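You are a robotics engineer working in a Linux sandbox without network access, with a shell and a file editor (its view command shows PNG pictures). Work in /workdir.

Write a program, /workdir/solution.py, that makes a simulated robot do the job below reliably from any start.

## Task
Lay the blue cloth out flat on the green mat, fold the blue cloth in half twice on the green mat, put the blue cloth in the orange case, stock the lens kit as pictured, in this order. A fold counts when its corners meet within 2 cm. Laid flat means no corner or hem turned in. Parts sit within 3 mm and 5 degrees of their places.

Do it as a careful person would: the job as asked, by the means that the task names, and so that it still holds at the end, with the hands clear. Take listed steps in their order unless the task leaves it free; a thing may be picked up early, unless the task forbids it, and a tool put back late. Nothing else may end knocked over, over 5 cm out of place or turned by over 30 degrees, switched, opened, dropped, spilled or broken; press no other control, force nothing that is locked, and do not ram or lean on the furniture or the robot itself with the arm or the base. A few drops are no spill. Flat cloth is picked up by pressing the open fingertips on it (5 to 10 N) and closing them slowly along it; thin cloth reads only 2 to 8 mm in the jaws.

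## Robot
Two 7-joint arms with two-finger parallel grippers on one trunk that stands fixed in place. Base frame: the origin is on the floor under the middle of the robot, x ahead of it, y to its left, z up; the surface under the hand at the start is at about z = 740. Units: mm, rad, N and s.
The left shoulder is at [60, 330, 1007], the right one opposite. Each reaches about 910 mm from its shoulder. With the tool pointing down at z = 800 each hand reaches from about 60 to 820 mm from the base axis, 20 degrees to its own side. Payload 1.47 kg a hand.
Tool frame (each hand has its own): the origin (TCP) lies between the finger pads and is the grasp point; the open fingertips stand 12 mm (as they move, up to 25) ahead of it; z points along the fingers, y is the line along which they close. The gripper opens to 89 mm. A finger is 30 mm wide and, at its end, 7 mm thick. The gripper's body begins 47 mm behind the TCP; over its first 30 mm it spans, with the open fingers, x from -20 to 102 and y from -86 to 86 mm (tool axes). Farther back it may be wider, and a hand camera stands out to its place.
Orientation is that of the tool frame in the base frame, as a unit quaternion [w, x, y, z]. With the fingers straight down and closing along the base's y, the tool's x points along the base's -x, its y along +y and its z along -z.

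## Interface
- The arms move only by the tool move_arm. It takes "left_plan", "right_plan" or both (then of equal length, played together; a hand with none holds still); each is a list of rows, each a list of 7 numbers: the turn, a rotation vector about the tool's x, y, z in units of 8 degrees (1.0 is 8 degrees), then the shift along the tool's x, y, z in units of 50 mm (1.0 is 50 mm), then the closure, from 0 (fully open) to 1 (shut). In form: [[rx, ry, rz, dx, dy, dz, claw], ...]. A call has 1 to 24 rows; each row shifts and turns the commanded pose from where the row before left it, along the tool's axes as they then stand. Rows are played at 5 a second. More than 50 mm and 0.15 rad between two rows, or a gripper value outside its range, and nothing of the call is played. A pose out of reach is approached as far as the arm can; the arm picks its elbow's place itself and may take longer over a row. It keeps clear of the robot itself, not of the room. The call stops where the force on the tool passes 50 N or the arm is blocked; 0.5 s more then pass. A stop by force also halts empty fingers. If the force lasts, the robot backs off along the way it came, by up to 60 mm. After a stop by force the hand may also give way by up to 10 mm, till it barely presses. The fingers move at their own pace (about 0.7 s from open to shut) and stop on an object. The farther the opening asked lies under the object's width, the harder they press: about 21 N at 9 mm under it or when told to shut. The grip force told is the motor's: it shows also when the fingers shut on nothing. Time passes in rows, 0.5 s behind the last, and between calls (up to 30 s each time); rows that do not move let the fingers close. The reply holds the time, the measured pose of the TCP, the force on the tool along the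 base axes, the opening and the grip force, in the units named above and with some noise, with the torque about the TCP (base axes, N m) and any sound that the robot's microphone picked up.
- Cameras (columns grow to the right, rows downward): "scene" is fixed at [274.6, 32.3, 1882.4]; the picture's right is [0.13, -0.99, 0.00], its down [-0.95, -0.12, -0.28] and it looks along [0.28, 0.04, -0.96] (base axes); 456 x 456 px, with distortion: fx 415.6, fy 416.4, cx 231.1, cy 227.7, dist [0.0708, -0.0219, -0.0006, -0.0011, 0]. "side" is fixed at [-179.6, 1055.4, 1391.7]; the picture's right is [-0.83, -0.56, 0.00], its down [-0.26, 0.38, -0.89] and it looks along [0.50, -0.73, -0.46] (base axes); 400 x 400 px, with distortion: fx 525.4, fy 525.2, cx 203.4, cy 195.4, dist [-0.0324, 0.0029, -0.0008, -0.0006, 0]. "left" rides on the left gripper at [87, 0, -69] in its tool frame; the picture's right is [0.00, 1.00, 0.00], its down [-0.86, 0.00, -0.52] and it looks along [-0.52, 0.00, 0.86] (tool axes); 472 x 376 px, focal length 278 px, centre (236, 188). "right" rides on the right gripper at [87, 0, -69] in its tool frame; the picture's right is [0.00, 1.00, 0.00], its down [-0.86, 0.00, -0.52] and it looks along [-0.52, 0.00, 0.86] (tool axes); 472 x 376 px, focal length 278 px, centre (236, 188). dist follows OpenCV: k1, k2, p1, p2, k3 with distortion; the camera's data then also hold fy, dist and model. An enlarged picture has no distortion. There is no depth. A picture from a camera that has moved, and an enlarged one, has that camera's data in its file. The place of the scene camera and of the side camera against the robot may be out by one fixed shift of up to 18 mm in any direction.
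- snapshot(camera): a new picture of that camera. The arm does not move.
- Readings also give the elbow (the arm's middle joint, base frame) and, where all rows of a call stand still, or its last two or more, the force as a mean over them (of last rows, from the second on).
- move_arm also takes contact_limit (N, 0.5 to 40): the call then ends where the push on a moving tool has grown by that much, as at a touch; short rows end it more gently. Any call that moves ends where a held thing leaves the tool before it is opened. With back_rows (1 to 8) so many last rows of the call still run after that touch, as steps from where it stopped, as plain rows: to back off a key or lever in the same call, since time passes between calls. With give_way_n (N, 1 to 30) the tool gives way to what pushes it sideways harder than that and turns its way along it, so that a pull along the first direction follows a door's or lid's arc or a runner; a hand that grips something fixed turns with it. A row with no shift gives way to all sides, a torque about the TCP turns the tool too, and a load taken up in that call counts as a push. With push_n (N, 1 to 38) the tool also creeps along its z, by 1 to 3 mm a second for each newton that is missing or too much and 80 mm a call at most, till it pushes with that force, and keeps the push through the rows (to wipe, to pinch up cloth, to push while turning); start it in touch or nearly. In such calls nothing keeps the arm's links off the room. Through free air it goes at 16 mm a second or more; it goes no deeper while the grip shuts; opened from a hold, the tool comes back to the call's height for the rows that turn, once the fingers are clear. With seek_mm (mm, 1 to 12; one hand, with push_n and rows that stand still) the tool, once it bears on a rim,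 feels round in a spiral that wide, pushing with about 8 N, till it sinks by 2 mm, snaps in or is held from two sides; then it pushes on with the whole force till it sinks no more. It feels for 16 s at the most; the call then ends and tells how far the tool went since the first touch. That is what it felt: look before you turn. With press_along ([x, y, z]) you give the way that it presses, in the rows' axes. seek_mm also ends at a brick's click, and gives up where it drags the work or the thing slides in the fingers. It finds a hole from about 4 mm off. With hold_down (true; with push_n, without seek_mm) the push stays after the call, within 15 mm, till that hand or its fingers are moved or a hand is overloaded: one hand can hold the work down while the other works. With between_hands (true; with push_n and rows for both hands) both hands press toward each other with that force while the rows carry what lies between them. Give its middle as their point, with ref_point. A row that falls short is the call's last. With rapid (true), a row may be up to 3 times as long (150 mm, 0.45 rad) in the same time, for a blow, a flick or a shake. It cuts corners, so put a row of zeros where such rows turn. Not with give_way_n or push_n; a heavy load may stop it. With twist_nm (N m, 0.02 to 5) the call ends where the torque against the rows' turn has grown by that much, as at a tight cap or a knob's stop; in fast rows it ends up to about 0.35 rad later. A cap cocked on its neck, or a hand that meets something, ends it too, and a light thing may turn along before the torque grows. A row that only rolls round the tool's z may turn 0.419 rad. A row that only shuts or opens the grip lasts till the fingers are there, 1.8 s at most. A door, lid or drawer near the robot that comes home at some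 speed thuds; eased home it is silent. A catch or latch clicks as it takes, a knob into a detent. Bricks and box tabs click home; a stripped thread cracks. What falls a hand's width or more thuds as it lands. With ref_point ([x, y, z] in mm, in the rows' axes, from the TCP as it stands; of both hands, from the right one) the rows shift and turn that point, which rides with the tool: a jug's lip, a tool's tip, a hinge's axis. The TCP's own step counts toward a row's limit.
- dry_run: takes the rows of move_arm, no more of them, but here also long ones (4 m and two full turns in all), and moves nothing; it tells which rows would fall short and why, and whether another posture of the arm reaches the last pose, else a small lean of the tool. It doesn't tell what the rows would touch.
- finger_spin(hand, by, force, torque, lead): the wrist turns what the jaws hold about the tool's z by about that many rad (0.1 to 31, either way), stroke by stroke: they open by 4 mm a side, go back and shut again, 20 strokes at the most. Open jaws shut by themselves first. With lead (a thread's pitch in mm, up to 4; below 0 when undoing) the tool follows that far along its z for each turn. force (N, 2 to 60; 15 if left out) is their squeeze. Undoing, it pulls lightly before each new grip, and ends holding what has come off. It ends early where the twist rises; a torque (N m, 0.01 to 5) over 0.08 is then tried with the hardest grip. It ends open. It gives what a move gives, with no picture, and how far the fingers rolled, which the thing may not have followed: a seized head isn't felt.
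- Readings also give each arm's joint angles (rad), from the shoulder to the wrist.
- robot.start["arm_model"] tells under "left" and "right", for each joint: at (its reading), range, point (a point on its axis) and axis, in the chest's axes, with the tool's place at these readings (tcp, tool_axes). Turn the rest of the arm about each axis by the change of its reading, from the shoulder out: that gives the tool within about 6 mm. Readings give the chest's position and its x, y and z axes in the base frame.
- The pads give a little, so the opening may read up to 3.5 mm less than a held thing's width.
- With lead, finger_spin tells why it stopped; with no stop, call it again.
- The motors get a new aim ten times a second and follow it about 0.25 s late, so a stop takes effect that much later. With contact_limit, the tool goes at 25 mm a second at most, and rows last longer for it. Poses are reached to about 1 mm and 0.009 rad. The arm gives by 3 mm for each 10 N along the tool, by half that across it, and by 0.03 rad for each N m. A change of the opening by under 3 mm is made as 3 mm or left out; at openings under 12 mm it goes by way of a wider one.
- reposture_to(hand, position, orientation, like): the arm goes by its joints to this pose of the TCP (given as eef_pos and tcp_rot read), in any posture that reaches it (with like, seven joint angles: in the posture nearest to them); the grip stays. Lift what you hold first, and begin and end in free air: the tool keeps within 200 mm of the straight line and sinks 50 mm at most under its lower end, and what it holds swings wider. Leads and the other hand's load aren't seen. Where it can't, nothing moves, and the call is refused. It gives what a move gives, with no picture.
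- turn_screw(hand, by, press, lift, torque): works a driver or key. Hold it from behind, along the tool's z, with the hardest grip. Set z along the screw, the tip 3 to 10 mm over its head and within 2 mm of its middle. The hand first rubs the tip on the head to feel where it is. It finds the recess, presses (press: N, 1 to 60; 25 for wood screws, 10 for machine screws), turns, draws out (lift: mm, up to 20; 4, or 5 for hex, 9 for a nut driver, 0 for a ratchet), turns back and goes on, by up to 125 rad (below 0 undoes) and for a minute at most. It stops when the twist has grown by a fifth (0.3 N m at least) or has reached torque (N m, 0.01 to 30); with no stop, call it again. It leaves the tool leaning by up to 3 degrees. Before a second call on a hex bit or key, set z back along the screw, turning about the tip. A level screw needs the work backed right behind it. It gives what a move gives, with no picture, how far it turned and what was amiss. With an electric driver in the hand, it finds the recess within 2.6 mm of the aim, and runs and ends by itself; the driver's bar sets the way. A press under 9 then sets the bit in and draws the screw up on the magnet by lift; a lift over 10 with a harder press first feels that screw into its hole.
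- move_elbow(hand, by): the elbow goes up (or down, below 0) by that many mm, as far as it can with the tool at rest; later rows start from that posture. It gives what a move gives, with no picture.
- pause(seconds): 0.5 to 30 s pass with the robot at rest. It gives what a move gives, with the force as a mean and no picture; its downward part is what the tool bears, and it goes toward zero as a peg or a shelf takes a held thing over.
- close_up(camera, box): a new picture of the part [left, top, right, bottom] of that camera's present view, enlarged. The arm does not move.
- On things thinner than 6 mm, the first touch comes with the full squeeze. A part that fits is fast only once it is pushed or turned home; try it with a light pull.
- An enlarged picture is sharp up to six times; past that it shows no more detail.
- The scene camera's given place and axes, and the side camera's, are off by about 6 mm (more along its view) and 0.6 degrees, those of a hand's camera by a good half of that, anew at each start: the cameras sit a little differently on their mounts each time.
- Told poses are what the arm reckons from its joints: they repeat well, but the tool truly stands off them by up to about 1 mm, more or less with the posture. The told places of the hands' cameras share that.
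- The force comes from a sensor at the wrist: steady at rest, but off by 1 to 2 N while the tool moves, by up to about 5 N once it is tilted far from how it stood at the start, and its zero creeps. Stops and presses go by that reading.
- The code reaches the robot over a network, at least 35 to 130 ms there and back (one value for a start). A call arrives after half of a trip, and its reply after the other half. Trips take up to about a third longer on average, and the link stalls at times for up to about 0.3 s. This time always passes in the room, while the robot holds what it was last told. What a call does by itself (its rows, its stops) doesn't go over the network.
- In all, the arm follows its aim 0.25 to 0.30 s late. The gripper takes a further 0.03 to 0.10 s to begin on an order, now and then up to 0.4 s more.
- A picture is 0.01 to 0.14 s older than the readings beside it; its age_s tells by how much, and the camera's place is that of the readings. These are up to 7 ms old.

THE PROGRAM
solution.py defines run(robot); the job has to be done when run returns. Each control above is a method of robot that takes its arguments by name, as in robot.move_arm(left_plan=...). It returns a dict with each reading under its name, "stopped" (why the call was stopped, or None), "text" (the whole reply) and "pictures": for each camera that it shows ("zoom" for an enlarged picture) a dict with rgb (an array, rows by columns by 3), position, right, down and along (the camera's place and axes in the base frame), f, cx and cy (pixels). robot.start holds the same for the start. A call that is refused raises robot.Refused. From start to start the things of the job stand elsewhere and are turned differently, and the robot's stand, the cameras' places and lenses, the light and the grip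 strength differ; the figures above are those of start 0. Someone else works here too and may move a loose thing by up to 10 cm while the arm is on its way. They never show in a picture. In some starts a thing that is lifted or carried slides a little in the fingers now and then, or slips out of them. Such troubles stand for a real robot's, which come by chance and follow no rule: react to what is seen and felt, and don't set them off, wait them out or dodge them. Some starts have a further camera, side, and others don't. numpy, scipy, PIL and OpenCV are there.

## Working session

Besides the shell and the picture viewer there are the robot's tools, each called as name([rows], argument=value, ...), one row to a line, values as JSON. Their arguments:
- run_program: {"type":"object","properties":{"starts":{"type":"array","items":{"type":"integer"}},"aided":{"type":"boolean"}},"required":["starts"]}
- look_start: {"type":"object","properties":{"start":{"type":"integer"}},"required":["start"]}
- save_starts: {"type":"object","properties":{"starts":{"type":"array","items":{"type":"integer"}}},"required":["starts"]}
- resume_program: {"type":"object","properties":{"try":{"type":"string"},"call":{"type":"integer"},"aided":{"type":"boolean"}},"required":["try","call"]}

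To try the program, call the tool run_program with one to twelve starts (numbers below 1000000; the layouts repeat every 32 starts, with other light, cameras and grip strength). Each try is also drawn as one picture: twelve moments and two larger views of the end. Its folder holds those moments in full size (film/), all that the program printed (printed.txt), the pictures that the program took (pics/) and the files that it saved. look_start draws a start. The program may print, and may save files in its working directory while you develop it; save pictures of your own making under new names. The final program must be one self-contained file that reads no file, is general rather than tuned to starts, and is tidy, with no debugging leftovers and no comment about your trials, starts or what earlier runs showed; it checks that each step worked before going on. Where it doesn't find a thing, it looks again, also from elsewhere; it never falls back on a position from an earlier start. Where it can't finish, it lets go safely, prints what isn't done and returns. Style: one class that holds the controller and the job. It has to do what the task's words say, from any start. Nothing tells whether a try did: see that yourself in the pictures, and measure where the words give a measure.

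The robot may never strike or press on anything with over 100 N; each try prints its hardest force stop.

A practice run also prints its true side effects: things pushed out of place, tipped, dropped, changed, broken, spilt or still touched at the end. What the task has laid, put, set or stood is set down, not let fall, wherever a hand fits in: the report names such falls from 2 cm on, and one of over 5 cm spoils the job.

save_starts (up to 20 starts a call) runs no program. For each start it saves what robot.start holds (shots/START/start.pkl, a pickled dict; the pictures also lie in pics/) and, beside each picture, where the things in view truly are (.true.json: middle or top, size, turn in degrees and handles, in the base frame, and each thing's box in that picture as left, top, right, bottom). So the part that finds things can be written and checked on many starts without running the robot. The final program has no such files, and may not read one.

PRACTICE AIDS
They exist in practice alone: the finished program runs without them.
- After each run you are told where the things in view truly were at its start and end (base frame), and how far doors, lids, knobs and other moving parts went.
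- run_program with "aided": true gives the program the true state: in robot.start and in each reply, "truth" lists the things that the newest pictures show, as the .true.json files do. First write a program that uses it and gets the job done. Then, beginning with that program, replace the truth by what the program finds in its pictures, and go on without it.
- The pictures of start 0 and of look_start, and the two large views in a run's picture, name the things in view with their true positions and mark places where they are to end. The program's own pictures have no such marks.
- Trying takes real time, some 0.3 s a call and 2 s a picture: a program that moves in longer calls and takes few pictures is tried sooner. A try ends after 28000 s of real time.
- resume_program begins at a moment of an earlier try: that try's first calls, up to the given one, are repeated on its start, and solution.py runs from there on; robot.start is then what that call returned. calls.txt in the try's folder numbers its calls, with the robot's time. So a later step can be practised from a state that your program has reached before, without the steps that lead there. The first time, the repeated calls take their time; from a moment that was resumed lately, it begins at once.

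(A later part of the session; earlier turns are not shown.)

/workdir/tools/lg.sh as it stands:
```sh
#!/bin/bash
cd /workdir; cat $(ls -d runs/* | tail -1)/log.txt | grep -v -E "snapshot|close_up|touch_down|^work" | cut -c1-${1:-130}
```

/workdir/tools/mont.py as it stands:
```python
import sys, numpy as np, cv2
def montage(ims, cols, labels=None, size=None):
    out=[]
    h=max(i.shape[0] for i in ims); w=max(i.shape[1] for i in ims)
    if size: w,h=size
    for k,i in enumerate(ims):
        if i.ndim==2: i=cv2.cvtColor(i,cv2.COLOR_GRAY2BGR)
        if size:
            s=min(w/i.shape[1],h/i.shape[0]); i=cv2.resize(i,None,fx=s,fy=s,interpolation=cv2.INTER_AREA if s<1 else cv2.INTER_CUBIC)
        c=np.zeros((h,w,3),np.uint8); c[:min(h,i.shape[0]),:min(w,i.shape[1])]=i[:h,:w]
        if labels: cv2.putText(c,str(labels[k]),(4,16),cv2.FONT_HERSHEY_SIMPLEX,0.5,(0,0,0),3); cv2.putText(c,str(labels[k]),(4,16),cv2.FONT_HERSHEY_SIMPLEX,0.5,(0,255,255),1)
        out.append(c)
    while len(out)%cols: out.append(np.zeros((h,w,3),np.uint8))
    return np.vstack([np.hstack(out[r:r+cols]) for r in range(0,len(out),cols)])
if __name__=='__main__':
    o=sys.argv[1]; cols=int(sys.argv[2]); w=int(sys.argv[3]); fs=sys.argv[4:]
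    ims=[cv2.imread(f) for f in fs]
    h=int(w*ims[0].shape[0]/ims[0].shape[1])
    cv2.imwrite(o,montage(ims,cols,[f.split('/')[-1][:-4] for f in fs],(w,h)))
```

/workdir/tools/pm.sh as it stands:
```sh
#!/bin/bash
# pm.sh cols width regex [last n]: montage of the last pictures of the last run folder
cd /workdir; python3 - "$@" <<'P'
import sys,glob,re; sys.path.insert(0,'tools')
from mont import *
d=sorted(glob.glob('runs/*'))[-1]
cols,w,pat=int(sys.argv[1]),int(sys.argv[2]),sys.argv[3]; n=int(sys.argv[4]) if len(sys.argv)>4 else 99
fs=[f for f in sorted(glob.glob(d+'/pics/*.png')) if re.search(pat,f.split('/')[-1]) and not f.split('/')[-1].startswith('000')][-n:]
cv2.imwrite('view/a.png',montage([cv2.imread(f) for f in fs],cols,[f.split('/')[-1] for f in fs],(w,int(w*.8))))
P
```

```bash
cd /workdir; tools/lg.sh 130 | grep -v park; tools/pm.sh 5 330 'zoom|left|right' 5;  tail -1 $(ls -d runs/* | tail -1)/calls.txt
```

```text
2 t246 move<look_down<look_at_cloth L[422, 99, 458, 0, 19, 0] F[-1, 0, 0] w88.8 
## start [[269, 73, 1], [-23, 74, -2], [-21, 70, 0], [271, 73, 2]] max 294 top 747.0
5 t250 move L[550, 309, 167, -95, 62, 0] F[1, -2, 1] w88.8 
6 t254 move R[331, 84, 33, 91, 14, -40] F[0, 0, 0] w49.9 
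7 t256 move R[367, 84, -4, 90, 15, -40] F[0, 0, 0] w49.9 
8 t258 feel R[376, 83, -4, 90, 15, -40] F[-1, 0, 0] w49.9 stopped in row 5 (right hand): the force on the tool changed by as much 
face True -10.328982252603339
9 t259 move R[371, 84, 11, 89, 15, -40] F[0, 0, 0] w49.9 
## under [[269, 73, 1], [-24, 74, -1], [-21, 70, 1], [271, 73, 2]] max 295 top 751.0
11 t262  R[354, 85, -1, 90, 15, -41] F[2, -1, 6] w3.1 
## shut [[269, 72, 1], [-25, 74, 0], [-24, 70, 2], [268, 72, 2]] max 294 top 753.0
14 t265 move R[389, 84, 127, 90, 15, 1] F[0, 0, 0] w1.9 
## up [[210, 72, 1], [-21, 17, 111], [-3, 54, 134], [208, 71, 2]] max 261 top 886.0
ends [[213.42047911020938, -77.68679581951024], [209.77847006914567, 68.57081866576006]]
tab 12.640622239584161
17 t270 move R[564, 79, 10, 90, 15, 10] F[0, 1, 2] w1.9 
## over [[210, 72, 1], [184, -6, 27], [231, 55, 25], [208, 71, 2]] max 86 top 774.0
20 t272  R[585, 79, 5, 90, 15, 10] F[0, 0, 0] w45.1 
## open [[210, 72, 1], [186, -7, 25], [239, 59, 1], [208, 71, 2]] max 87 top 781.0
22 t273 move R[585, 79, 55, 90, 15, 10] F[0, 0, 0] w45.1 
23 t275 move<put_cloth_down L[550, 309, 168, -95, 62, 0] F[1, -2, 1] w88.8 R[585, 78, 129, 90, 15, 10] F[0, 0, 0] w88.8 
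25 t282 move<look_down<look_at_cloth L[502, 95, 459, 0, 19, 0] F[-1, 0, 0] w88.8 
## fold2 [[210, 72, 1], [190, -15, 5], [239, 59, 1], [208, 71, 2]] max 89 top 770.0
28 t284 move<look_down L[402, 96, 139, 0, 19, 0] F[-1, 0, 0] w88.8 
123 284.4 s close_up
```

View /workdir/view/a.png

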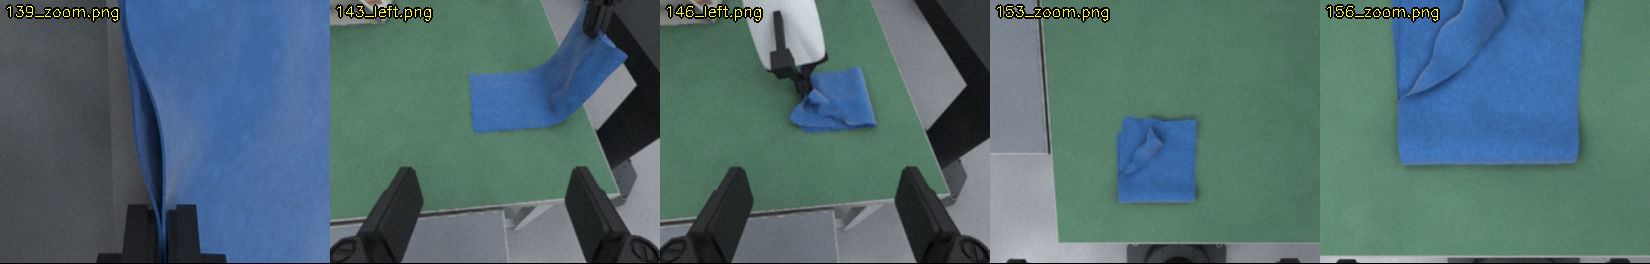

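```bash
cd /workdir; ls; ls src tools; wc -l src/*.py tools/*.py exp.py; cat tools/mk.sh
```

```text
exp.py
pics
runs
shots
solution.py
src
start0
tools
view
src:
a_head.py
b_cloth.py
e_job.py
f_cloth.py

tools:
base.py
dev.py
exp_book_edge.py
exp_edgegrab.py
exp_fold1_edge.py
kin.py
layouts.py
lg.sh
lib.py
mk.sh
mont.py
pm.sh
show.sh
t_c.py
t_work.py
v.sh
vis.py
  149 src/a_head.py
  139 src/b_cloth.py
  181 src/e_job.py
  311 src/f_cloth.py
  111 tools/base.py
   56 tools/dev.py
   44 tools/exp_book_edge.py
   21 tools/exp_edgegrab.py
   17 tools/exp_fold1_edge.py
   20 tools/kin.py
   27 tools/layouts.py
   52 tools/lib.py
   19 tools/mont.py
    8 tools/t_c.py
   10 tools/t_work.py
   17 tools/vis.py
   28 exp.py
 1210 total
#!/bin/bash
cd /workdir; cat src/[a-y]_*.py tools/dev.py tools/lib.py ${1:-exp.py} > solution.py; python3 -c "import ast;ast.parse(open('solution.py').read())"
```

```bash
cd /workdir; cat src/a_head.py src/b_cloth.py
```

```text
"""Lay the cloth flat, fold it twice, put it in the case and stock the lens kit.

Lengths are in mm and angles in degrees, in the robot's base frame. A hand's pose is the array
[x, y, z, yaw, tilt, roll]: yaw is the bearing of the tool's x axis (the camera's side), tilt leans
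the fingers toward that side, and roll leans them to the left of it.
"""
from dataclasses import dataclass

import cv2
import numpy as np
from scipy.ndimage import gaussian_filter1d
from scipy.optimize import least_squares
from scipy.spatial.transform import Rotation

HANDS = ("left", "right")
SHOULDER = {"left": np.array([60.0, 330.0, 1007.0]), "right": np.array([60.0, -330.0, 1007.0])}
CAMERA_IN_TOOL = np.array([87.0, 0.0, -69.0])
FULL_OPENING = 89.0
TABLE = 740.0
CLOTH_SIDE = 300.0
NEAR, FAR = -1, 1


class Trouble(Exception):
    """A step did not work out."""


# ---------------------------------------------------------------------------------- geometry

def unit(v):
    return np.asarray(v, float) / np.linalg.norm(v)


def heading(angle):
    return np.array([np.cos(np.radians(angle)), np.sin(np.radians(angle))])


def bearing(v):
    return float(np.degrees(np.arctan2(v[1], v[0])))


def nearest(angle, target, period=360.0):
    """The angle that is equivalent to `angle` and nearest to `target`."""
    return target + (angle - target + period / 2) % period - period / 2


def perp(v):
    return np.array([-v[1], v[0]])


def dist(a, b):
    return float(np.linalg.norm(np.asarray(a)[:2] - np.asarray(b)[:2]))


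def azimuth(hand, point):
    return bearing(np.asarray(point)[:2] - SHOULDER[hand][:2])


def tool_axes(yaw, tilt, roll=0.0):
    return Rotation.from_euler("ZXY", [yaw, roll, -tilt], degrees=True).as_matrix() * [1, -1, -1]


def tip_in_tool(tilt):
    """Where the shut fingertips pinch: a leaning finger stands on its heel."""
    return np.array([-12.0 * np.clip(tilt / 8.0, -1, 1), 0.0, 25.0])


def tip_pose(point, height, yaw, tilt=0.0, roll=0.0):
    """The pose that puts the shut fingertips `height` above a point of the table."""
    tip = np.array([point[0], point[1], TABLE + height])
    return np.array([*(tip - tool_axes(yaw, tilt, roll) @ tip_in_tool(tilt)), yaw, tilt, roll])


def lifted(pose, height):
    return pose + [0, 0, height, 0, 0, 0]


def tip_of(pose):
    return pose[:3] + tool_axes(*pose[3:]) @ tip_in_tool(pose[4])


def camera_pose(point, height, yaw, tilt):
    """The pose that puts the hand's camera `height` above a point of the table."""
    eye = np.array([point[0], point[1], TABLE + height])
    return np.array([*(eye - tool_axes(yaw, tilt) @ CAMERA_IN_TOOL), yaw, tilt, 0.0])


def reach_margin(hand, pose):
    """How much farther the arm could stretch at this pose."""
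    z = tool_axes(*pose[3:])[:, 2]
    flange = pose[:3] - 247.0 * z - SHOULDER[hand]
    along = flange @ z
    return 649.0 - np.hypot(np.linalg.norm(flange - along * z) - 76.0, along)


# ---------------------------------------------------------------------------------- pictures

class View:
    """A picture with its camera."""

    def __init__(self, picture):
        self.rgb = picture["rgb"]
        self.eye = np.array(picture["position"], float)
        axes = np.column_stack([picture["right"], picture["down"], picture["along"]])
        self.axes = Rotation.from_matrix(axes).as_matrix()
        self.focal = np.array([picture["f"], picture.get("fy", picture["f"])], float)
        self.centre = np.array([picture["cx"], picture["cy"]], float) - 0.5
        self.lens = np.array(picture.get("dist", np.zeros(5)), float)

    def project(self, points):
        local = (np.asarray(points, float) - self.eye) @ self.axes
        flat = local[..., :2] / np.maximum(local[..., 2:], 1.0)
        if self.lens.any():
            k1, k2, p1, p2, k3 = self.lens
            x, y = flat[..., 0], flat[..., 1]
            r2 = np.minimum(x * x + y * y, 1.5)
            radial = 1 + r2 * (k1 + r2 * (k2 + r2 * k3))
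            flat = np.stack([x * radial + 2 * p1 * x * y + p2 * (r2 + 2 * x * x),
                             y * radial + 2 * p2 * x * y + p1 * (r2 + 2 * y * y)], -1)
        return flat * self.focal + self.centre

    def plan(self, middle, half, z=TABLE + 1, step=1.0):
        """The picture redrawn as a map of the level z."""
        origin = np.round(np.asarray(middle)[:2] - half)
        xs, ys = (o + np.arange(0, 2 * h, step) for o, h in zip(origin, np.broadcast_to(half, 2)))
        x, y = np.meshgrid(xs, ys)
        pixels = self.project(np.stack([x, y, np.full_like(x, z)], -1)).astype(np.float32)
        rgb = cv2.remap(self.rgb, pixels[..., 0], pixels[..., 1], cv2.INTER_LINEAR)
        seen = ((pixels >= 1) & (pixels <= np.array(self.rgb.shape[1::-1]) - 2)).all(-1)
        return Plan(rgb, seen, origin, step)


@dataclass
class Plan:
    """A map of a level: columns run along x and rows along y."""
    rgb: np.ndarray
    seen: np.ndarray
    origin: np.ndarray
    step: float

    def world(self, pixels):
        return self.origin + self.step * np.asarray(pixels, float)

    def pixels(self, points):
        return (np.asarray(points, float)[..., :2] - self.origin) / self.step

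    def sample(self, layer, points):
        at = np.round(self.pixels(points)).astype(int)
        return layer[np.clip(at[..., 1], 0, layer.shape[0] - 1), np.clip(at[..., 0], 0, layer.shape[1] - 1)]


# ---------------------------------------------------------------------------------- the cloth

@dataclass
class Corner:
    """A sharp turn of the cloth's outline, with the two straight runs that leave it."""
    point: np.ndarray
    edges: np.ndarray
    lengths: np.ndarray
    angle: float
    blunt: float
    clean: float

    @property
    def inward(self):
        return unit(self.edges.sum(0))

    @property
    def doubt(self):
        """Near zero for a true corner that lies flat and free."""
        return (max(abs(self.angle - 92) - 4, 0) / 12 + max(self.blunt - 2.5, 0) / 2
                + max(55 - self.lengths.min(), 0) / 25 + max(65 - self.clean, 0) / 25)


class Cloth:
    """The blue cloth as it shows on a map of the table."""

    def __init__(self, plan):
        self.plan = plan
        r, g, b = np.moveaxis(cv2.GaussianBlur(plan.rgb.astype(np.float32), (0, 0), 0.8 / plan.step) + 2, -1, 0)
        blueness = (b - g) / (b + g)
        blue = (blueness > 0.07) & ((b - r) / (b + r) > 0.15) & plan.seen
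        count, labels, stats, _ = cv2.connectedComponentsWithStats(blue.astype(np.uint8))
        if count < 2 or stats[1:, 4].max() * plan.step ** 2 < 1500:
            raise Trouble("the cloth is not in view")
        body = (labels == 1 + np.argmax(stats[1:, 4])).astype(np.uint8)
        contour = max(cv2.findContours(body, cv2.RETR_EXTERNAL, cv2.CHAIN_APPROX_NONE)[0], key=len)
        self.mask = cv2.drawContours(np.zeros_like(body), [contour], -1, 1, -1)
        self.area = float(self.mask.sum()) * plan.step ** 2
        self.centre = plan.world(np.argwhere(self.mask).mean(0)[::-1])
        self.cut_off = bool((cv2.dilate(self.mask, np.ones((5, 5), np.uint8), borderValue=0).astype(bool)
                             & ~np.pad(plan.seen[1:-1, 1:-1], 1)).any())
        self.outline = self._resample(plan.world(contour[:, 0]))
        self.creases = self._creases(np.log(b), np.log(r))
        self.corners = sorted(self._corners(), key=lambda corner: corner.doubt)

    @staticmethod
    def _resample(points):
        """The outline anticlockwise, one point to the millimetre."""
        points = gaussian_filter1d(points, 1.0, axis=0, mode="wrap")
        if cv2.contourArea(points.astype(np.float32), True) < 0:
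            points = points[::-1]
        closed = np.vstack([points, points[:1]])
        run = np.r_[0, np.cumsum(np.linalg.norm(np.diff(closed, axis=0), axis=1))]
        return np.column_stack([np.interp(np.arange(run[-1]), run, closed[:, i]) for i in (0, 1)])

    def _creases(self, *channels):
        """Where shading or a hem shows that the cloth is not one smooth layer."""
        step = self.plan.step
        inner = (cv2.distanceTransform(self.mask, cv2.DIST_L2, 3) * step > 3.5).astype(np.float32)

        def blur(layer, sigma):
            weight = cv2.GaussianBlur(inner, (0, 0), sigma / step)
            return cv2.GaussianBlur(layer * inner, (0, 0), sigma / step) / np.maximum(weight, 1e-3)

        blue, red = channels
        shade = np.abs(blur(blue, 1.8) - blur(blue, 9.0)) / 0.055
        sheen = np.abs(blur(red - blue, 1.8) - blur(red - blue, 9.0)) / 0.09
        return (np.maximum(shade, sheen) > 1) & (inner > 0)

    def _straight_run(self, index, way):
        """The line along which the outline leaves a point, and how far it keeps to it."""
        points = self.outline[(index + way * np.arange(330)) % len(self.outline)]
        length = 22
        while True:
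            part = points[4:length]
            middle = part.mean(0)
            along = np.linalg.svd(part - middle, full_matrices=False)[2][0]
            along *= np.sign(along @ (part[-1] - part[0]))
            ahead = points[length:length + 6]
            if len(ahead) < 6 or np.abs((ahead - middle) @ perp(along)).max() > 2.0 + length / 100:
                return middle, along, length
            length += 4

    def _corners(self):
        line, span = self.outline, 12
        back, ahead = np.roll(line, span, 0) - line, np.roll(line, -span, 0) - line
        turn = np.degrees(np.arctan2(ahead[:, 0] * back[:, 1] - ahead[:, 1] * back[:, 0], (back * ahead).sum(1))) % 360
        sharpest = np.min([np.roll(turn, k) for k in range(-span, span + 1)], 0)
        creases = self.plan.world(np.argwhere(self.creases)[:, ::-1])
        for index in np.flatnonzero((turn == sharpest) & (turn < 135)):
            (p, a, length_a), (q, b, length_b) = self._straight_run(index, 1), self._straight_run(index, -1)
            angle = np.degrees(np.arccos(np.clip(a @ b, -1, 1)))
            if not 30 < angle < 150:
                continue
            point = p + a * np.linalg.solve(np.column_stack([a, -b]), q - p)[0]
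            gaps = np.sort(np.linalg.norm(creases - point, axis=1))
            enough = int(25 / self.plan.step ** 2)
            clean = gaps[enough] if len(gaps) > enough else CLOTH_SIDE
            blunt = np.linalg.norm(line - point, axis=1).min()
            if blunt > 8:
                point = line[index]
            yield Corner(point, np.array([a, b]), np.array([length_a, length_b], float), angle, blunt, clean)

    def along_outline(self, point, length=0):
        """The outline's point at that distance round from `point`, and the inward normal there."""
        line = self.outline
        index = np.argmin(np.linalg.norm(line - point, axis=1)) + int(length)
        return line[index % len(line)], perp(unit(line[(index + 12) % len(line)] - line[(index - 12) % len(line)]))

    def hem_length(self, point, way):
        """How far the outline runs on from a point without a marked bend."""
        index = np.argmin(np.linalg.norm(self.outline - point, axis=1))
        points = self.outline[(index + way * np.arange(330)) % len(self.outline)]
        for length in range(40, 310, 5):
            chord = unit(points[length] - points[5])
            if (np.abs((points[5:length] - points[5]) @ perp(chord)).max() > 10
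                    or unit(points[length + 12] - points[length - 4]) @ chord < 0.88):
                break
        return length

    def creased(self, point, radius):
        """The share of the cloth round a point that is creased."""
        near = cv2.circle(np.zeros_like(self.mask), self.plan.pixels(point).astype(int).tolist(), int(radius / self.plan.step), 1, -1)
        return (self.creases & (near > 0)).sum() / max((self.mask & near).sum(), 1)

    def box(self):
        """The corners, anticlockwise, of the smallest rectangle round the cloth."""
        corners = cv2.boxPoints(cv2.minAreaRect(self.outline.astype(np.float32))).astype(float)
        return corners if cv2.contourArea(corners.astype(np.float32), True) > 0 else corners[::-1]

    def is_flat(self):
        """Whether the cloth fills its whole square, out to the corners."""
        box = self.box()
        sides = np.linalg.norm(box - np.roll(box, 1, 0), axis=1)
        rim = np.concatenate([np.linspace(a, b, 30) for a, b in zip(box, np.roll(box, 1, 0))])
        gaps = np.linalg.norm(rim[:, None] - self.outline[None, ::2], axis=2).min(1)
        return not self.cut_off and sides.min() > CLOTH_SIDE - 10 and gaps.max() < 13
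```

```bash
cd /workdir; cat src/e_job.py
```

```text
# ---------------------------------------------------------------------------------- the job

@dataclass
class Frame:
    """A place on the table with a direction."""
    centre: np.ndarray
    angle: float

    @property
    def ahead(self):
        return heading(self.angle)

    @property
    def left(self):
        return heading(self.angle + 90)

    def at(self, ahead, left):
        return self.centre + ahead * self.ahead + left * self.left

    def local(self, points):
        return (np.asarray(points, float)[..., :2] - self.centre) @ np.column_stack([self.ahead, self.left])

    def corners(self, ahead, left):
        return np.array([self.at(i * ahead, j * left) for i, j in ((-1, -1), (1, -1), (1, 1), (-1, 1))])


class Job:
    """Controls the two arms and does the job with them."""

    PARKED = {"left": np.array([400.0, 480.0, 1060.0, 20.0, 0.0, 0.0]), "right": np.array([380.0, -330.0, 1060.0, 20.0, 0.0, 0.0])}
    EASY_POSTURE = [0.0, -0.3, 0.0, 2.0, 0.0, 1.4, 0.0]
    PINCH_SPAN = 50.0
    HEM = 9.0

    def __init__(self, robot):
        self.robot = robot
        self.state = robot.start
        self.opening = {hand: FULL_OPENING for hand in HANDS}
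        self.mat = self.case = self.leaflet = self.work = None
        self.parts = {}
        self.free_side = NEAR
        self.chance = np.random.default_rng(0)

    # ------------------------------------------------------------------------------ moving

    def act(self, control, **arguments):
        reply = getattr(self.robot, control)(**arguments)
        if "left_eef_pos" in reply:
            self.state = reply
        return reply

    def axes(self, hand):
        return Rotation.from_quat(np.roll(self.state[hand + "_tcp_rot"], -1)).as_matrix()

    def pose(self, hand):
        position = self.state[hand + "_eef_pos"]
        yaw, roll, pitch = Rotation.from_matrix(self.axes(hand) * [1, -1, -1]).as_euler("ZXY", degrees=True)
        return np.array([*position, nearest(yaw, azimuth(hand, position)), -pitch, roll])

    def width(self, hand):
        return self.state[hand + "_width"]

    def row(self, hand, turn=(0, 0, 0), shift=(0, 0, 0)):
        closure = np.clip(1 - self.opening[hand] / FULL_OPENING, 0, 1)
        return [*map(float, np.divide(turn, np.radians(8))), *map(float, np.divide(shift, 50)), float(closure)]

    def play(self, rows, **options):
        """Play the hands' rows together; tell why they were stopped, if they were."""
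        for first in range(0, len(next(iter(rows.values()))), 24):
            plans = {hand + "_plan": rows[hand][first:first + 24] for hand in rows}
            stopped = self.act("move_arm", **plans, **options)["stopped"]
            if stopped:
                return stopped
        return None

    def travel(self, ways, step, **options):
        """Take the hands along straight lines through their lists of poses."""
        here = {hand: self.pose(hand) for hand in ways}
        last = {hand: (here[hand][:3], self.axes(hand)) for hand in ways}
        rows = {hand: [] for hand in ways}
        for goals in zip(*ways.values()):
            legs = {hand: goal - here[hand] for hand, goal in zip(ways, goals)}
            count = int(max(max(np.linalg.norm(leg[:3]) / step, np.linalg.norm(leg[3:]) / 7.5) for leg in legs.values())) + 1
            for hand, leg in legs.items():
                for pose in here[hand] + np.outer(np.arange(1, count + 1) / count, leg):
                    (position, axes), new_axes = last[hand], tool_axes(*pose[3:])
                    turn = Rotation.from_matrix(axes.T @ new_axes).as_rotvec()
                    rows[hand].append(self.row(hand, turn, axes.T @ (pose[:3] - position)))
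                    last[hand] = pose[:3], new_axes
                here[hand] = here[hand] + leg
        return self.play(rows, **options)

    def move(self, step=45.0, within=15.0, **ways):
        """Move through free air, and make sure that the hands arrive."""
        ways = {hand: np.atleast_2d(way) for hand, way in ways.items()}
        stopped = self.travel(ways, step)
        if stopped:
            raise Trouble(stopped)
        for hand, way in ways.items():
            if np.linalg.norm(self.pose(hand)[:3] - way[-1, :3]) > within:
                raise Trouble(f"the {hand} hand did not get to {way[-1, :3].round()}")

    def feel(self, hand, pose, force, step=10.0):
        """Move toward a pose until something pushes back; tell whether something did."""
        return self.travel({hand: [pose]}, step, contact_limit=force) is not None

    def raised(self, hand, height):
        """The hand's pose with its fingertips at least that high above the table."""
        return self.above(hand, self.pose(hand), height)

    @staticmethod
    def above(hand, pose, height):
        """A pose raised to at least that height, and leant outward if the reach asks for it."""
        pose = lifted(pose, max(TABLE + height - tip_of(pose)[2], 0))
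        tip, outward = tip_of(pose), heading(azimuth(hand, pose) - pose[3])
        for _ in range(12):
            if reach_margin(hand, pose) > 6:
                break
            pose = tip_pose(tip, tip[2] - TABLE, pose[3], *(pose[4:] + 2 * outward))
        return pose

    def way_to(self, hand, pose, height=130.0):
        """Up, across and down to a pose."""
        return [self.raised(hand, height), self.above(hand, pose, height), pose]

    def set_jaws(self, **openings):
        self.opening.update(openings)
        self.play({hand: [self.row(hand)] for hand in openings})

    def park(self, *hands):
        for hand in hands:
            try:
                self.move(**{hand: self.way_to(hand, self.PARKED[hand])})
            except Trouble:
                self.take_easy_posture(hand)

    def take_easy_posture(self, hand):
        """Park an arm in a posture that leaves every joint room to move."""
        pose = self.PARKED[hand]
        orientation = np.roll(Rotation.from_matrix(tool_axes(*pose[3:])).as_quat(), 1)
        self.act("reposture_to", hand=hand, position=pose[:3].tolist(), orientation=orientation.tolist(),
                 like=self.EASY_POSTURE)

    @staticmethod
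    def lean_for(hand, yaw, *points, height=0.0):
        """The least tilt with which the hand reaches all these points, and the reach left over."""
        margins = {tilt: min(reach_margin(hand, tip_pose(point, height, yaw, tilt)) for point in points)
                   for tilt in (0, 10, 15, 20, 25, 30, 35, 40, -10, -15, -20)}
        tilt = next((tilt for tilt in margins if margins[tilt] >= 25), max(margins, key=margins.get))
        return tilt, margins[tilt]

    def reaching(self, hand, point, height, yaw):
        """The pose for the fingertips above a point, leaning as much as the reach asks for."""
        return tip_pose(point, height, yaw, self.lean_for(hand, yaw, point, height=height)[0])

    # ------------------------------------------------------------------------------ looking

    def picture(self, hand, box=None):
        if box is None:
            return View(self.act("snapshot", camera=hand)["pictures"][hand])
        return View(self.act("close_up", camera=hand, box=[int(v) for v in box])["pictures"]["zoom"])

    def look_down(self, hand, point, height, yaw):
        """A picture of the table round a point, from above it or from as near as the arm gets."""
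        self.opening[hand] = FULL_OPENING
        back = unit(SHOULDER[hand][:2] - point)
        for retreat in range(0, 400, 20):
            pose = camera_pose(point + retreat * back, height, yaw, 19 + np.degrees(np.arctan2(retreat, height)))
            if reach_margin(hand, pose) > 25:
                break
        self.move(**{hand: self.way_to(hand, pose)})
        return self.picture(hand, [84, 0, 388, 242])

    def look_from(self, hand, eye, height, point):
        """A picture of a point of the table, with the hand's camera that high above `eye`."""
        self.opening[hand] = FULL_OPENING
        tilt = 22 + np.degrees(np.arctan2(dist(eye, point), height))
        self.move(**{hand: self.way_to(hand, camera_pose(eye, height, bearing(point - eye), tilt))})
        return self.picture(hand)
```

```bash
cd /workdir; cat src/f_cloth.py
```

```text
    # ------------------------------------------------------------------------------ holding cloth

    def look_at_cloth(self, point=None):
        """The whole cloth, as the left hand's camera sees it from above."""
        point = self.work.centre if point is None else point
        for _ in range(3):
            cloth = Cloth(self.look_down("left", point, 580, self.work.angle).plan(point, 330))
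            if not cloth.cut_off:
                break
            point = cloth.box().mean(0)
        return cloth

    def holds_cloth(self, hand):
        return 0.7 < self.width(hand) < 30 and self.opening[hand] == 0

    def check_hold(self, *hands):
        for hand in hands:
            if not self.holds_cloth(hand):
                raise Trouble(f"the {hand} hand does not hold the cloth")

    def touch_down(self, clear, poses):
        """Bring the fingertips down at these poses till they touch, from that height on gently."""
        self.move(**{hand: self.way_to(hand, lifted(pose, clear)) for hand, pose in poses.items()})
        for hand, pose in poses.items():
            if not self.feel(hand, lifted(pose, -14), 2.5):
                raise Trouble("the fingers did not meet the table")

    def pinch(self, span=PINCH_SPAN, clear=20.0, **poses):
        """Press the open fingertips on the cloth at these poses and gather it between them."""
        self.opening.update({hand: span for hand in poses})
        self.touch_down(clear, poses)
        rows = {hand: [] for hand in poses}
        for opening in [span, *np.linspace(span, 0, 10), 0]:
            for hand in poses:
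                self.opening[hand] = opening
                rows[hand].append(self.row(hand))
        self.play(rows, push_n=7)
        for _ in range(2):
            if max(map(self.width, poses)) > 14:
                self.play({hand: [self.row(hand)] * 3 for hand in poses}, push_n=7)
        self.move(step=15, **{hand: self.raised(hand, 25) for hand in poses})
        self.check_hold(*poses)

    def edge_pose(self, hand, point, along, inward):
        """The pose for a pinch that makes a tuck along the hem, just beyond a point of it."""
        point = point + 18 * along + (self.HEM + self.PINCH_SPAN / 2) * inward
        yaw = nearest(bearing(along), self.work.angle + 90, 180)
        tilt, margin = self.lean_for(hand, yaw, point)
        if margin < 8:
            raise Trouble(f"the hem is out of the {hand} hand's reach")
        return tip_pose(point, 0, yaw, tilt)

    def carry(self, frame, sides, stations, step):
        """Take the hands abreast through stations (ahead, height, roll) of a place."""
        yaw, ways = frame.angle + 90, {}
        for hand, side in sides.items():
            tilt = self.pose(hand)[4]
            while tilt < 40 and min(reach_margin(hand, tip_pose(frame.at(ahead, side), height, yaw, tilt, roll))
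                                    for ahead, height, roll in stations) < 20:
                tilt += 2
            ways[hand] = [tip_pose(frame.at(ahead, side), height, yaw, tilt, roll) for ahead, height, roll in stations]
        self.move(step=step, **ways)
        self.check_hold(*sides)

    def hang(self, span, right, stations):
        """Lift the cloth by both hands and draw it taut between them; tell where they then are."""
        self.carry(self.work, {"right": right, "left": right + span - 30}, stations, 30)
        pose = self.pose("left")
        pose[:2] += (30 + max(CLOTH_SIDE - span, 35)) * self.work.left
        self.feel("left", pose, 2.5)
        self.check_hold(*HANDS)
        return {"right": right, "left": self.work.local(tip_of(self.pose("left")))[1] - 5}

    def lay_away(self, span, right=-132.0):
        """Hang the cloth and lay it down away from the robot, so that its free edge lies near."""
        sides = self.hang(span, right, [(-90, 300, 0), (-245, 300, 0)])
        self.carry(self.work, sides, [(-245, 280, 0), (-100, 210, 0), (125, 10, 0)], 25)
        self.put_cloth_down()
        self.free_side = NEAR

    def lay_toward(self, span):
        """Hang the cloth and lay it down toward the robot, so that its free edge lies far."""
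        sides = self.hang(span, -132.0, [(-40, 280, -15), (130, 280, -35)])
        self.carry(self.work, sides, [(130, 255, -35), (40, 215, -35), (-110, 70, -20), (-165, 35, 0)], 20)
        self.opening.update({hand: FULL_OPENING for hand in HANDS})
        self.move(step=10, **{hand: self.pose(hand) - [*(30 * self.work.ahead), 0, 0, 0, 0] for hand in HANDS})
        self.put_cloth_down()
        self.free_side = FAR

    def drag(self, cloth, side, length):
        """Slide the spread cloth by the fingertips at two corners; this pulls out ridges behind them."""
        work, yaw = self.work, self.work.angle + 90
        local = work.local(cloth.outline)
        poses, shifts = {}, {}
        for hand, left in (("right", -1), ("left", 1)):
            corner = cloth.outline[np.argmax(local @ [side, left])]
            point = corner - 27 * (side * work.ahead + left * work.left)
            shifts[hand] = side * length * work.ahead + 3 * left * work.left
            poses[hand] = tip_pose(point, 0, yaw, self.lean_for(hand, yaw, point, point + shifts[hand])[0])
            self.opening[hand] = 0
        self.touch_down(20, poses)
        steps = int(length / 9) + 1
        self.play({hand: [self.row(hand)] * 2 + [self.row(hand, shift=self.axes(hand).T @ [*shifts[hand] / steps, 0])] * steps
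                   for hand in HANDS}, push_n=3)
        self.move(**{hand: self.raised(hand, 130) for hand in HANDS})
        self.park("right")

    def let_go(self, *hands):
        """Open the fingers just above the table and lift them off the cloth."""
        self.set_jaws(**{hand: self.PINCH_SPAN + 15 for hand in hands})
        self.move(**{hand: self.raised(hand, 130) for hand in hands})

    # ------------------------------------------------------------------------------ laying flat

    def draw_out(self, cloth):
        """Hang the cloth from the left hand by a corner, and lay it out in a line, lowest corner first."""
        work = self.work
        grips = [(corner.doubt, corner.point + 30 * corner.inward, corner.inward) for corner in cloth.corners]
        grips += [(20, point + 30 * inward, inward) for point, inward in map(cloth.along_outline, cloth.outline[::90])]
        choices = []
        for doubt, point, inward in grips:
            yaw = nearest(bearing(inward) + 90, azimuth("left", point), 180)
            tilt, margin = self.lean_for("left", yaw, point)
            if margin > 10:
                choices.append((doubt + self.chance.uniform(0, 0.5), tip_pose(point, 0, yaw, tilt)))
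        if not choices:
            raise Trouble("the cloth is out of reach")
        self.pinch(clear=60, left=min(choices, key=lambda choice: choice[0])[1])
        end = min(225, self.mat[:, 1].max() - 55 - work.centre[1])
        stations = [(end - 265, 300), (end - 395, 430), (end - 375, 375), (end - 245, 300), (end, 30)]
        way = [self.reaching("left", work.at(-20, side), height, work.angle) for side, height in stations]
        self.move(step=35, left=[self.raised("left", 110), *way[:2]])
        self.check_hold("left")
        self.move(step=25, left=way[2:])
        self.check_hold("left")

    def take_side_edge(self):
        """Pinch the drawn-out cloth with the right hand half-way along an edge of its trailing corner.

        Stretched between that point and the opposite corner, the cloth lets two neighbouring
        corners hang free. Returns the distance between the hands, or None if no edge lies free.
        """
        work, held = self.work, tip_of(self.pose("left"))[:2]
        cloth = Cloth(self.look_from("right", work.at(-60, -150), 330, work.at(-20, -50)).plan(work.at(-20, -20), 250))
        tips = [corner for corner in cloth.corners if dist(corner.point, held) > 270 and corner.doubt < 5]
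        if tips:
            tip = max(tips, key=lambda corner: dist(corner.point, held) - 15 * corner.doubt)
            across, spots = perp(unit(held - tip.point)), []
            for way in (1, -1):
                run = cloth.hem_length(tip.point, way)
                point, inward = cloth.along_outline(tip.point, way * np.clip(run - 15, 100, 150))
                point = point + 26 * inward
                spots.append((min(run, 170) + abs((point - tip.point) @ across) - 400 * cloth.creased(point, 35), point))
            point = max(spots, key=lambda spot: spot[0])[1]
        else:
            point, inward = cloth.along_outline(max(cloth.outline, key=lambda point: dist(point, held)))
            point = point + 28 * inward
        if dist(point, held) < 170 or unit(held - point) @ work.left < 0.7:
            return None
        yaw = nearest(bearing(held - point), work.angle + 90)
        self.pinch(clear=40, right=tip_pose(point, 0, yaw, max(self.lean_for("right", yaw, point)[0], 15)))
        return dist(point, held)

    def free_hem(self, cloth):
        """The poses for both hands on the best free stretch of hem, and whether it is a whole edge."""
        good = [corner for corner in cloth.corners if corner.doubt < 3.2]
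        side, options = self.free_side, []
        for corner in good:
            for way, along, inward in ((1, *corner.edges), (-1, *corner.edges[::-1])):
                first, run = (corner.point, along, inward), cloth.hem_length(corner.point, way)
                if run > 190 and corner.doubt < 2.4:
                    point, normal = cloth.along_outline(corner.point, way * min(run - 5, 270))
                    options.append((2 * corner.doubt + 4 + (300 - run) / 40, False, way, first, (point, way * perp(normal), normal)))
                for other in good:
                    back, across = other.edges[::-way]
                    span = dist(corner.point, other.point)
                    if 190 < span < CLOTH_SIDE + 15:
                        facing = min(along @ (other.point - corner.point), back @ (corner.point - other.point)) / span
                        whole = run > 270 and span > 275 and max(corner.doubt, other.doubt) < 2.4
                        if facing > 0.75:
                            options.append((corner.doubt + other.doubt + 8 * (1 - facing), whole, way, first, (other.point, back, across)))
        for _, whole, way, *ends in sorted(options, key=lambda option: option[0]):
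            right, left = ends[::way * side]
            if unit(left[0] - right[0]) @ self.work.left < 0.45:
                continue
            try:
                poses = {"right": self.edge_pose("right", *right), "left": self.edge_pose("left", *left)}
            except Trouble:
                continue
            if dist(right[0], left[0]) < 250 and poses["right"][4] < 20:
                poses["right"] = tip_pose(tip_of(poses["right"]), 0, poses["right"][3], 20)
            return poses, whole
        return None, False

    def open_cloth(self, cloth):
        """One go at opening the cloth further."""
        poses, whole = self.free_hem(cloth)
        if not poses:
            self.draw_out(cloth)
            span = self.take_side_edge()
            if span:
                self.lay_away(span, right=-90)
            return
        self.pinch(**poses)
        span = dist(*map(tip_of, poses.values()))
        if whole and self.free_side == NEAR:
            self.lay_toward(span)
        else:
            self.lay_away(span)
        if whole:
            cloth = self.look_at_cloth()
            if cloth.area > 0.75 * CLOTH_SIDE ** 2:
                edge = np.max(self.work.local(cloth.outline)[:, 0] * self.free_side)
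                self.drag(cloth, self.free_side, np.clip(CLOTH_SIDE / 2 - edge, 65, 120))

    def lay_flat(self, cloth):
        for _ in range(12):
            try:
                self.open_cloth(cloth)
            except Trouble as trouble:
                print("Laying the cloth flat:", trouble)
            self.put_cloth_down()
            cloth = self.look_at_cloth()
            if cloth.is_flat():
                return cloth
        raise Trouble("the cloth does not lie flat")

    def put_cloth_down(self):
        """Lay whatever the hands hold of the cloth on the mat, let go, and clear the view."""
        work = self.work
        holding = [hand for hand in HANDS if self.holds_cloth(hand)]
        empty = [hand for hand in HANDS if hand not in holding]
        if holding:
            if max(tip_of(self.pose(hand))[2] for hand in holding) > TABLE + 45:
                self.park(*empty)
                side = {"right": -90, "left": 90}
                stations = [(-130, 400 if len(holding) == 1 else 300), (-110, 280), (70, 20)]
                self.move(step=30, **{hand: [self.reaching(hand, work.at(ahead, side[hand]), height, work.angle + 90)
                                             for ahead, height in stations] for hand in holding})
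            self.let_go(*holding)
        self.opening.update({hand: FULL_OPENING for hand in HANDS})
        if dist(self.pose("right"), self.PARKED["right"]) > 20:
            self.move(**{hand: self.raised(hand, 130) for hand in HANDS})
            self.park("right")

    # ------------------------------------------------------------------------------ folding

    def fold_across(self, cloth):
        """Lift the flat cloth by its middle line and lay the two halves down together."""
        work = self.work
        corners = cloth.outline[np.argmax(work.local(cloth.outline) @ [[-1, 1, 1, -1], [-1, -1, 1, 1]], 0)]
        right, left = corners[:2].mean(0), corners[2:].mean(0)
        along = unit(left - right)
        yaw = nearest(bearing(along), work.angle + 90)
        poses = {"right": self.reaching("right", right + 22 * along, 0, yaw), "left": self.reaching("left", left - 22 * along, 0, yaw)}
        self.pinch(**poses)
        span = dist(*map(tip_of, poses.values()))
        sides = {"right": -span / 2, "left": span / 2}
        ahead = work.local((right + left) / 2)[0]
        self.carry(self.work, sides, [(ahead, 150, 0), (80, 150, -20)], 20)
        self.carry(self.work, sides, [(80, 130, -25), (30, 105, -30), (-60, 18, -35)], 15)
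        self.slip_off(*HANDS)

    def slip_off(self, *hands):
        """Open the leaning fingers a little and draw them off the fold that they hold."""
        self.set_jaws(**{hand: 24 for hand in hands})
        self.move(step=15, **{hand: self.pose(hand) - [*(45 * self.axes(hand)[:, 2]), 0, 0, 0] for hand in hands})
        self.put_cloth_down()

    def fold_again(self, cloth):
        """Lift the once folded cloth by its middle and lay the two halves down together."""
        box = cloth.box()
        middle, along = box.mean(0), unit(max(box[1] - box[0], box[2] - box[1], key=np.linalg.norm))
        yaw = nearest(bearing(along) + 90, self.work.angle, 180)
        frame = Frame(middle, yaw)
        tilt = self.lean_for("right", yaw, middle)[0]
        self.pinch(right=tip_pose(middle, 0, yaw, tilt))
        stations = [(0, 150, 0), (40, 150, 20), (40, 130, 25), (-10, 105, 30), (-100, 20, 35)]
        self.move(step=15, right=[tip_pose(frame.at(0, side), height, yaw, tilt, roll) for side, height, roll in stations])
        self.check_hold("right")
        self.slip_off("right")

    # ------------------------------------------------------------------------------ the work place

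    def choose_work_place(self):
        """Where on the mat the flat cloth is to lie: clear of the case, and in reach of both hands."""
        def clearance(frame, outline):
            square = frame.corners(150, 150).astype(np.float32)
            edge = np.concatenate([np.linspace(a, b, 12) for a, b in zip(outline, np.roll(outline, 1, 0))])
            return min(-cv2.pointPolygonTest(square, tuple(map(float, point)), True) for point in edge)

        best = None
        for angle in range(-40, 1, 5):
            half = 150 * (abs(np.cos(np.radians(angle))) + abs(np.sin(np.radians(angle))))
            for x in self.mat[:, 0].min() + half + np.array([25, 50, 75]):
                for y in np.arange(self.mat[:, 1].max() - half - 40, -50, -15):
                    frame = Frame(np.array([x, y]), angle)
                    room = min(clearance(frame, self.case.corners(140, 100)) - 45, clearance(frame, self.leaflet) - 70)
                    if room < 0:
                        break
                    reach = min(self.lean_for("right", angle + 90, frame.at(135, -132), frame.at(-120, -132))[1],
                                self.lean_for("left", angle + 90, frame.at(135, 132))[1])
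                    lean = self.lean_for("right", angle + 90, frame.at(135, -132))[0]
                    score = (min(reach, 25) - 0.1 * lean - 0.15 * abs(angle) + 0.05 * min(room, 60) + 0.05 * (x - half)
                             - 0.05 * abs(y - 160) - 0.15 * max(y + 290 - self.mat[:, 1].max(), 0))
                    if best is None or score > best[0]:
                        best = score, frame
        if best is None:
            raise Trouble("there is no room for the cloth on the mat")
        return best[1]
```

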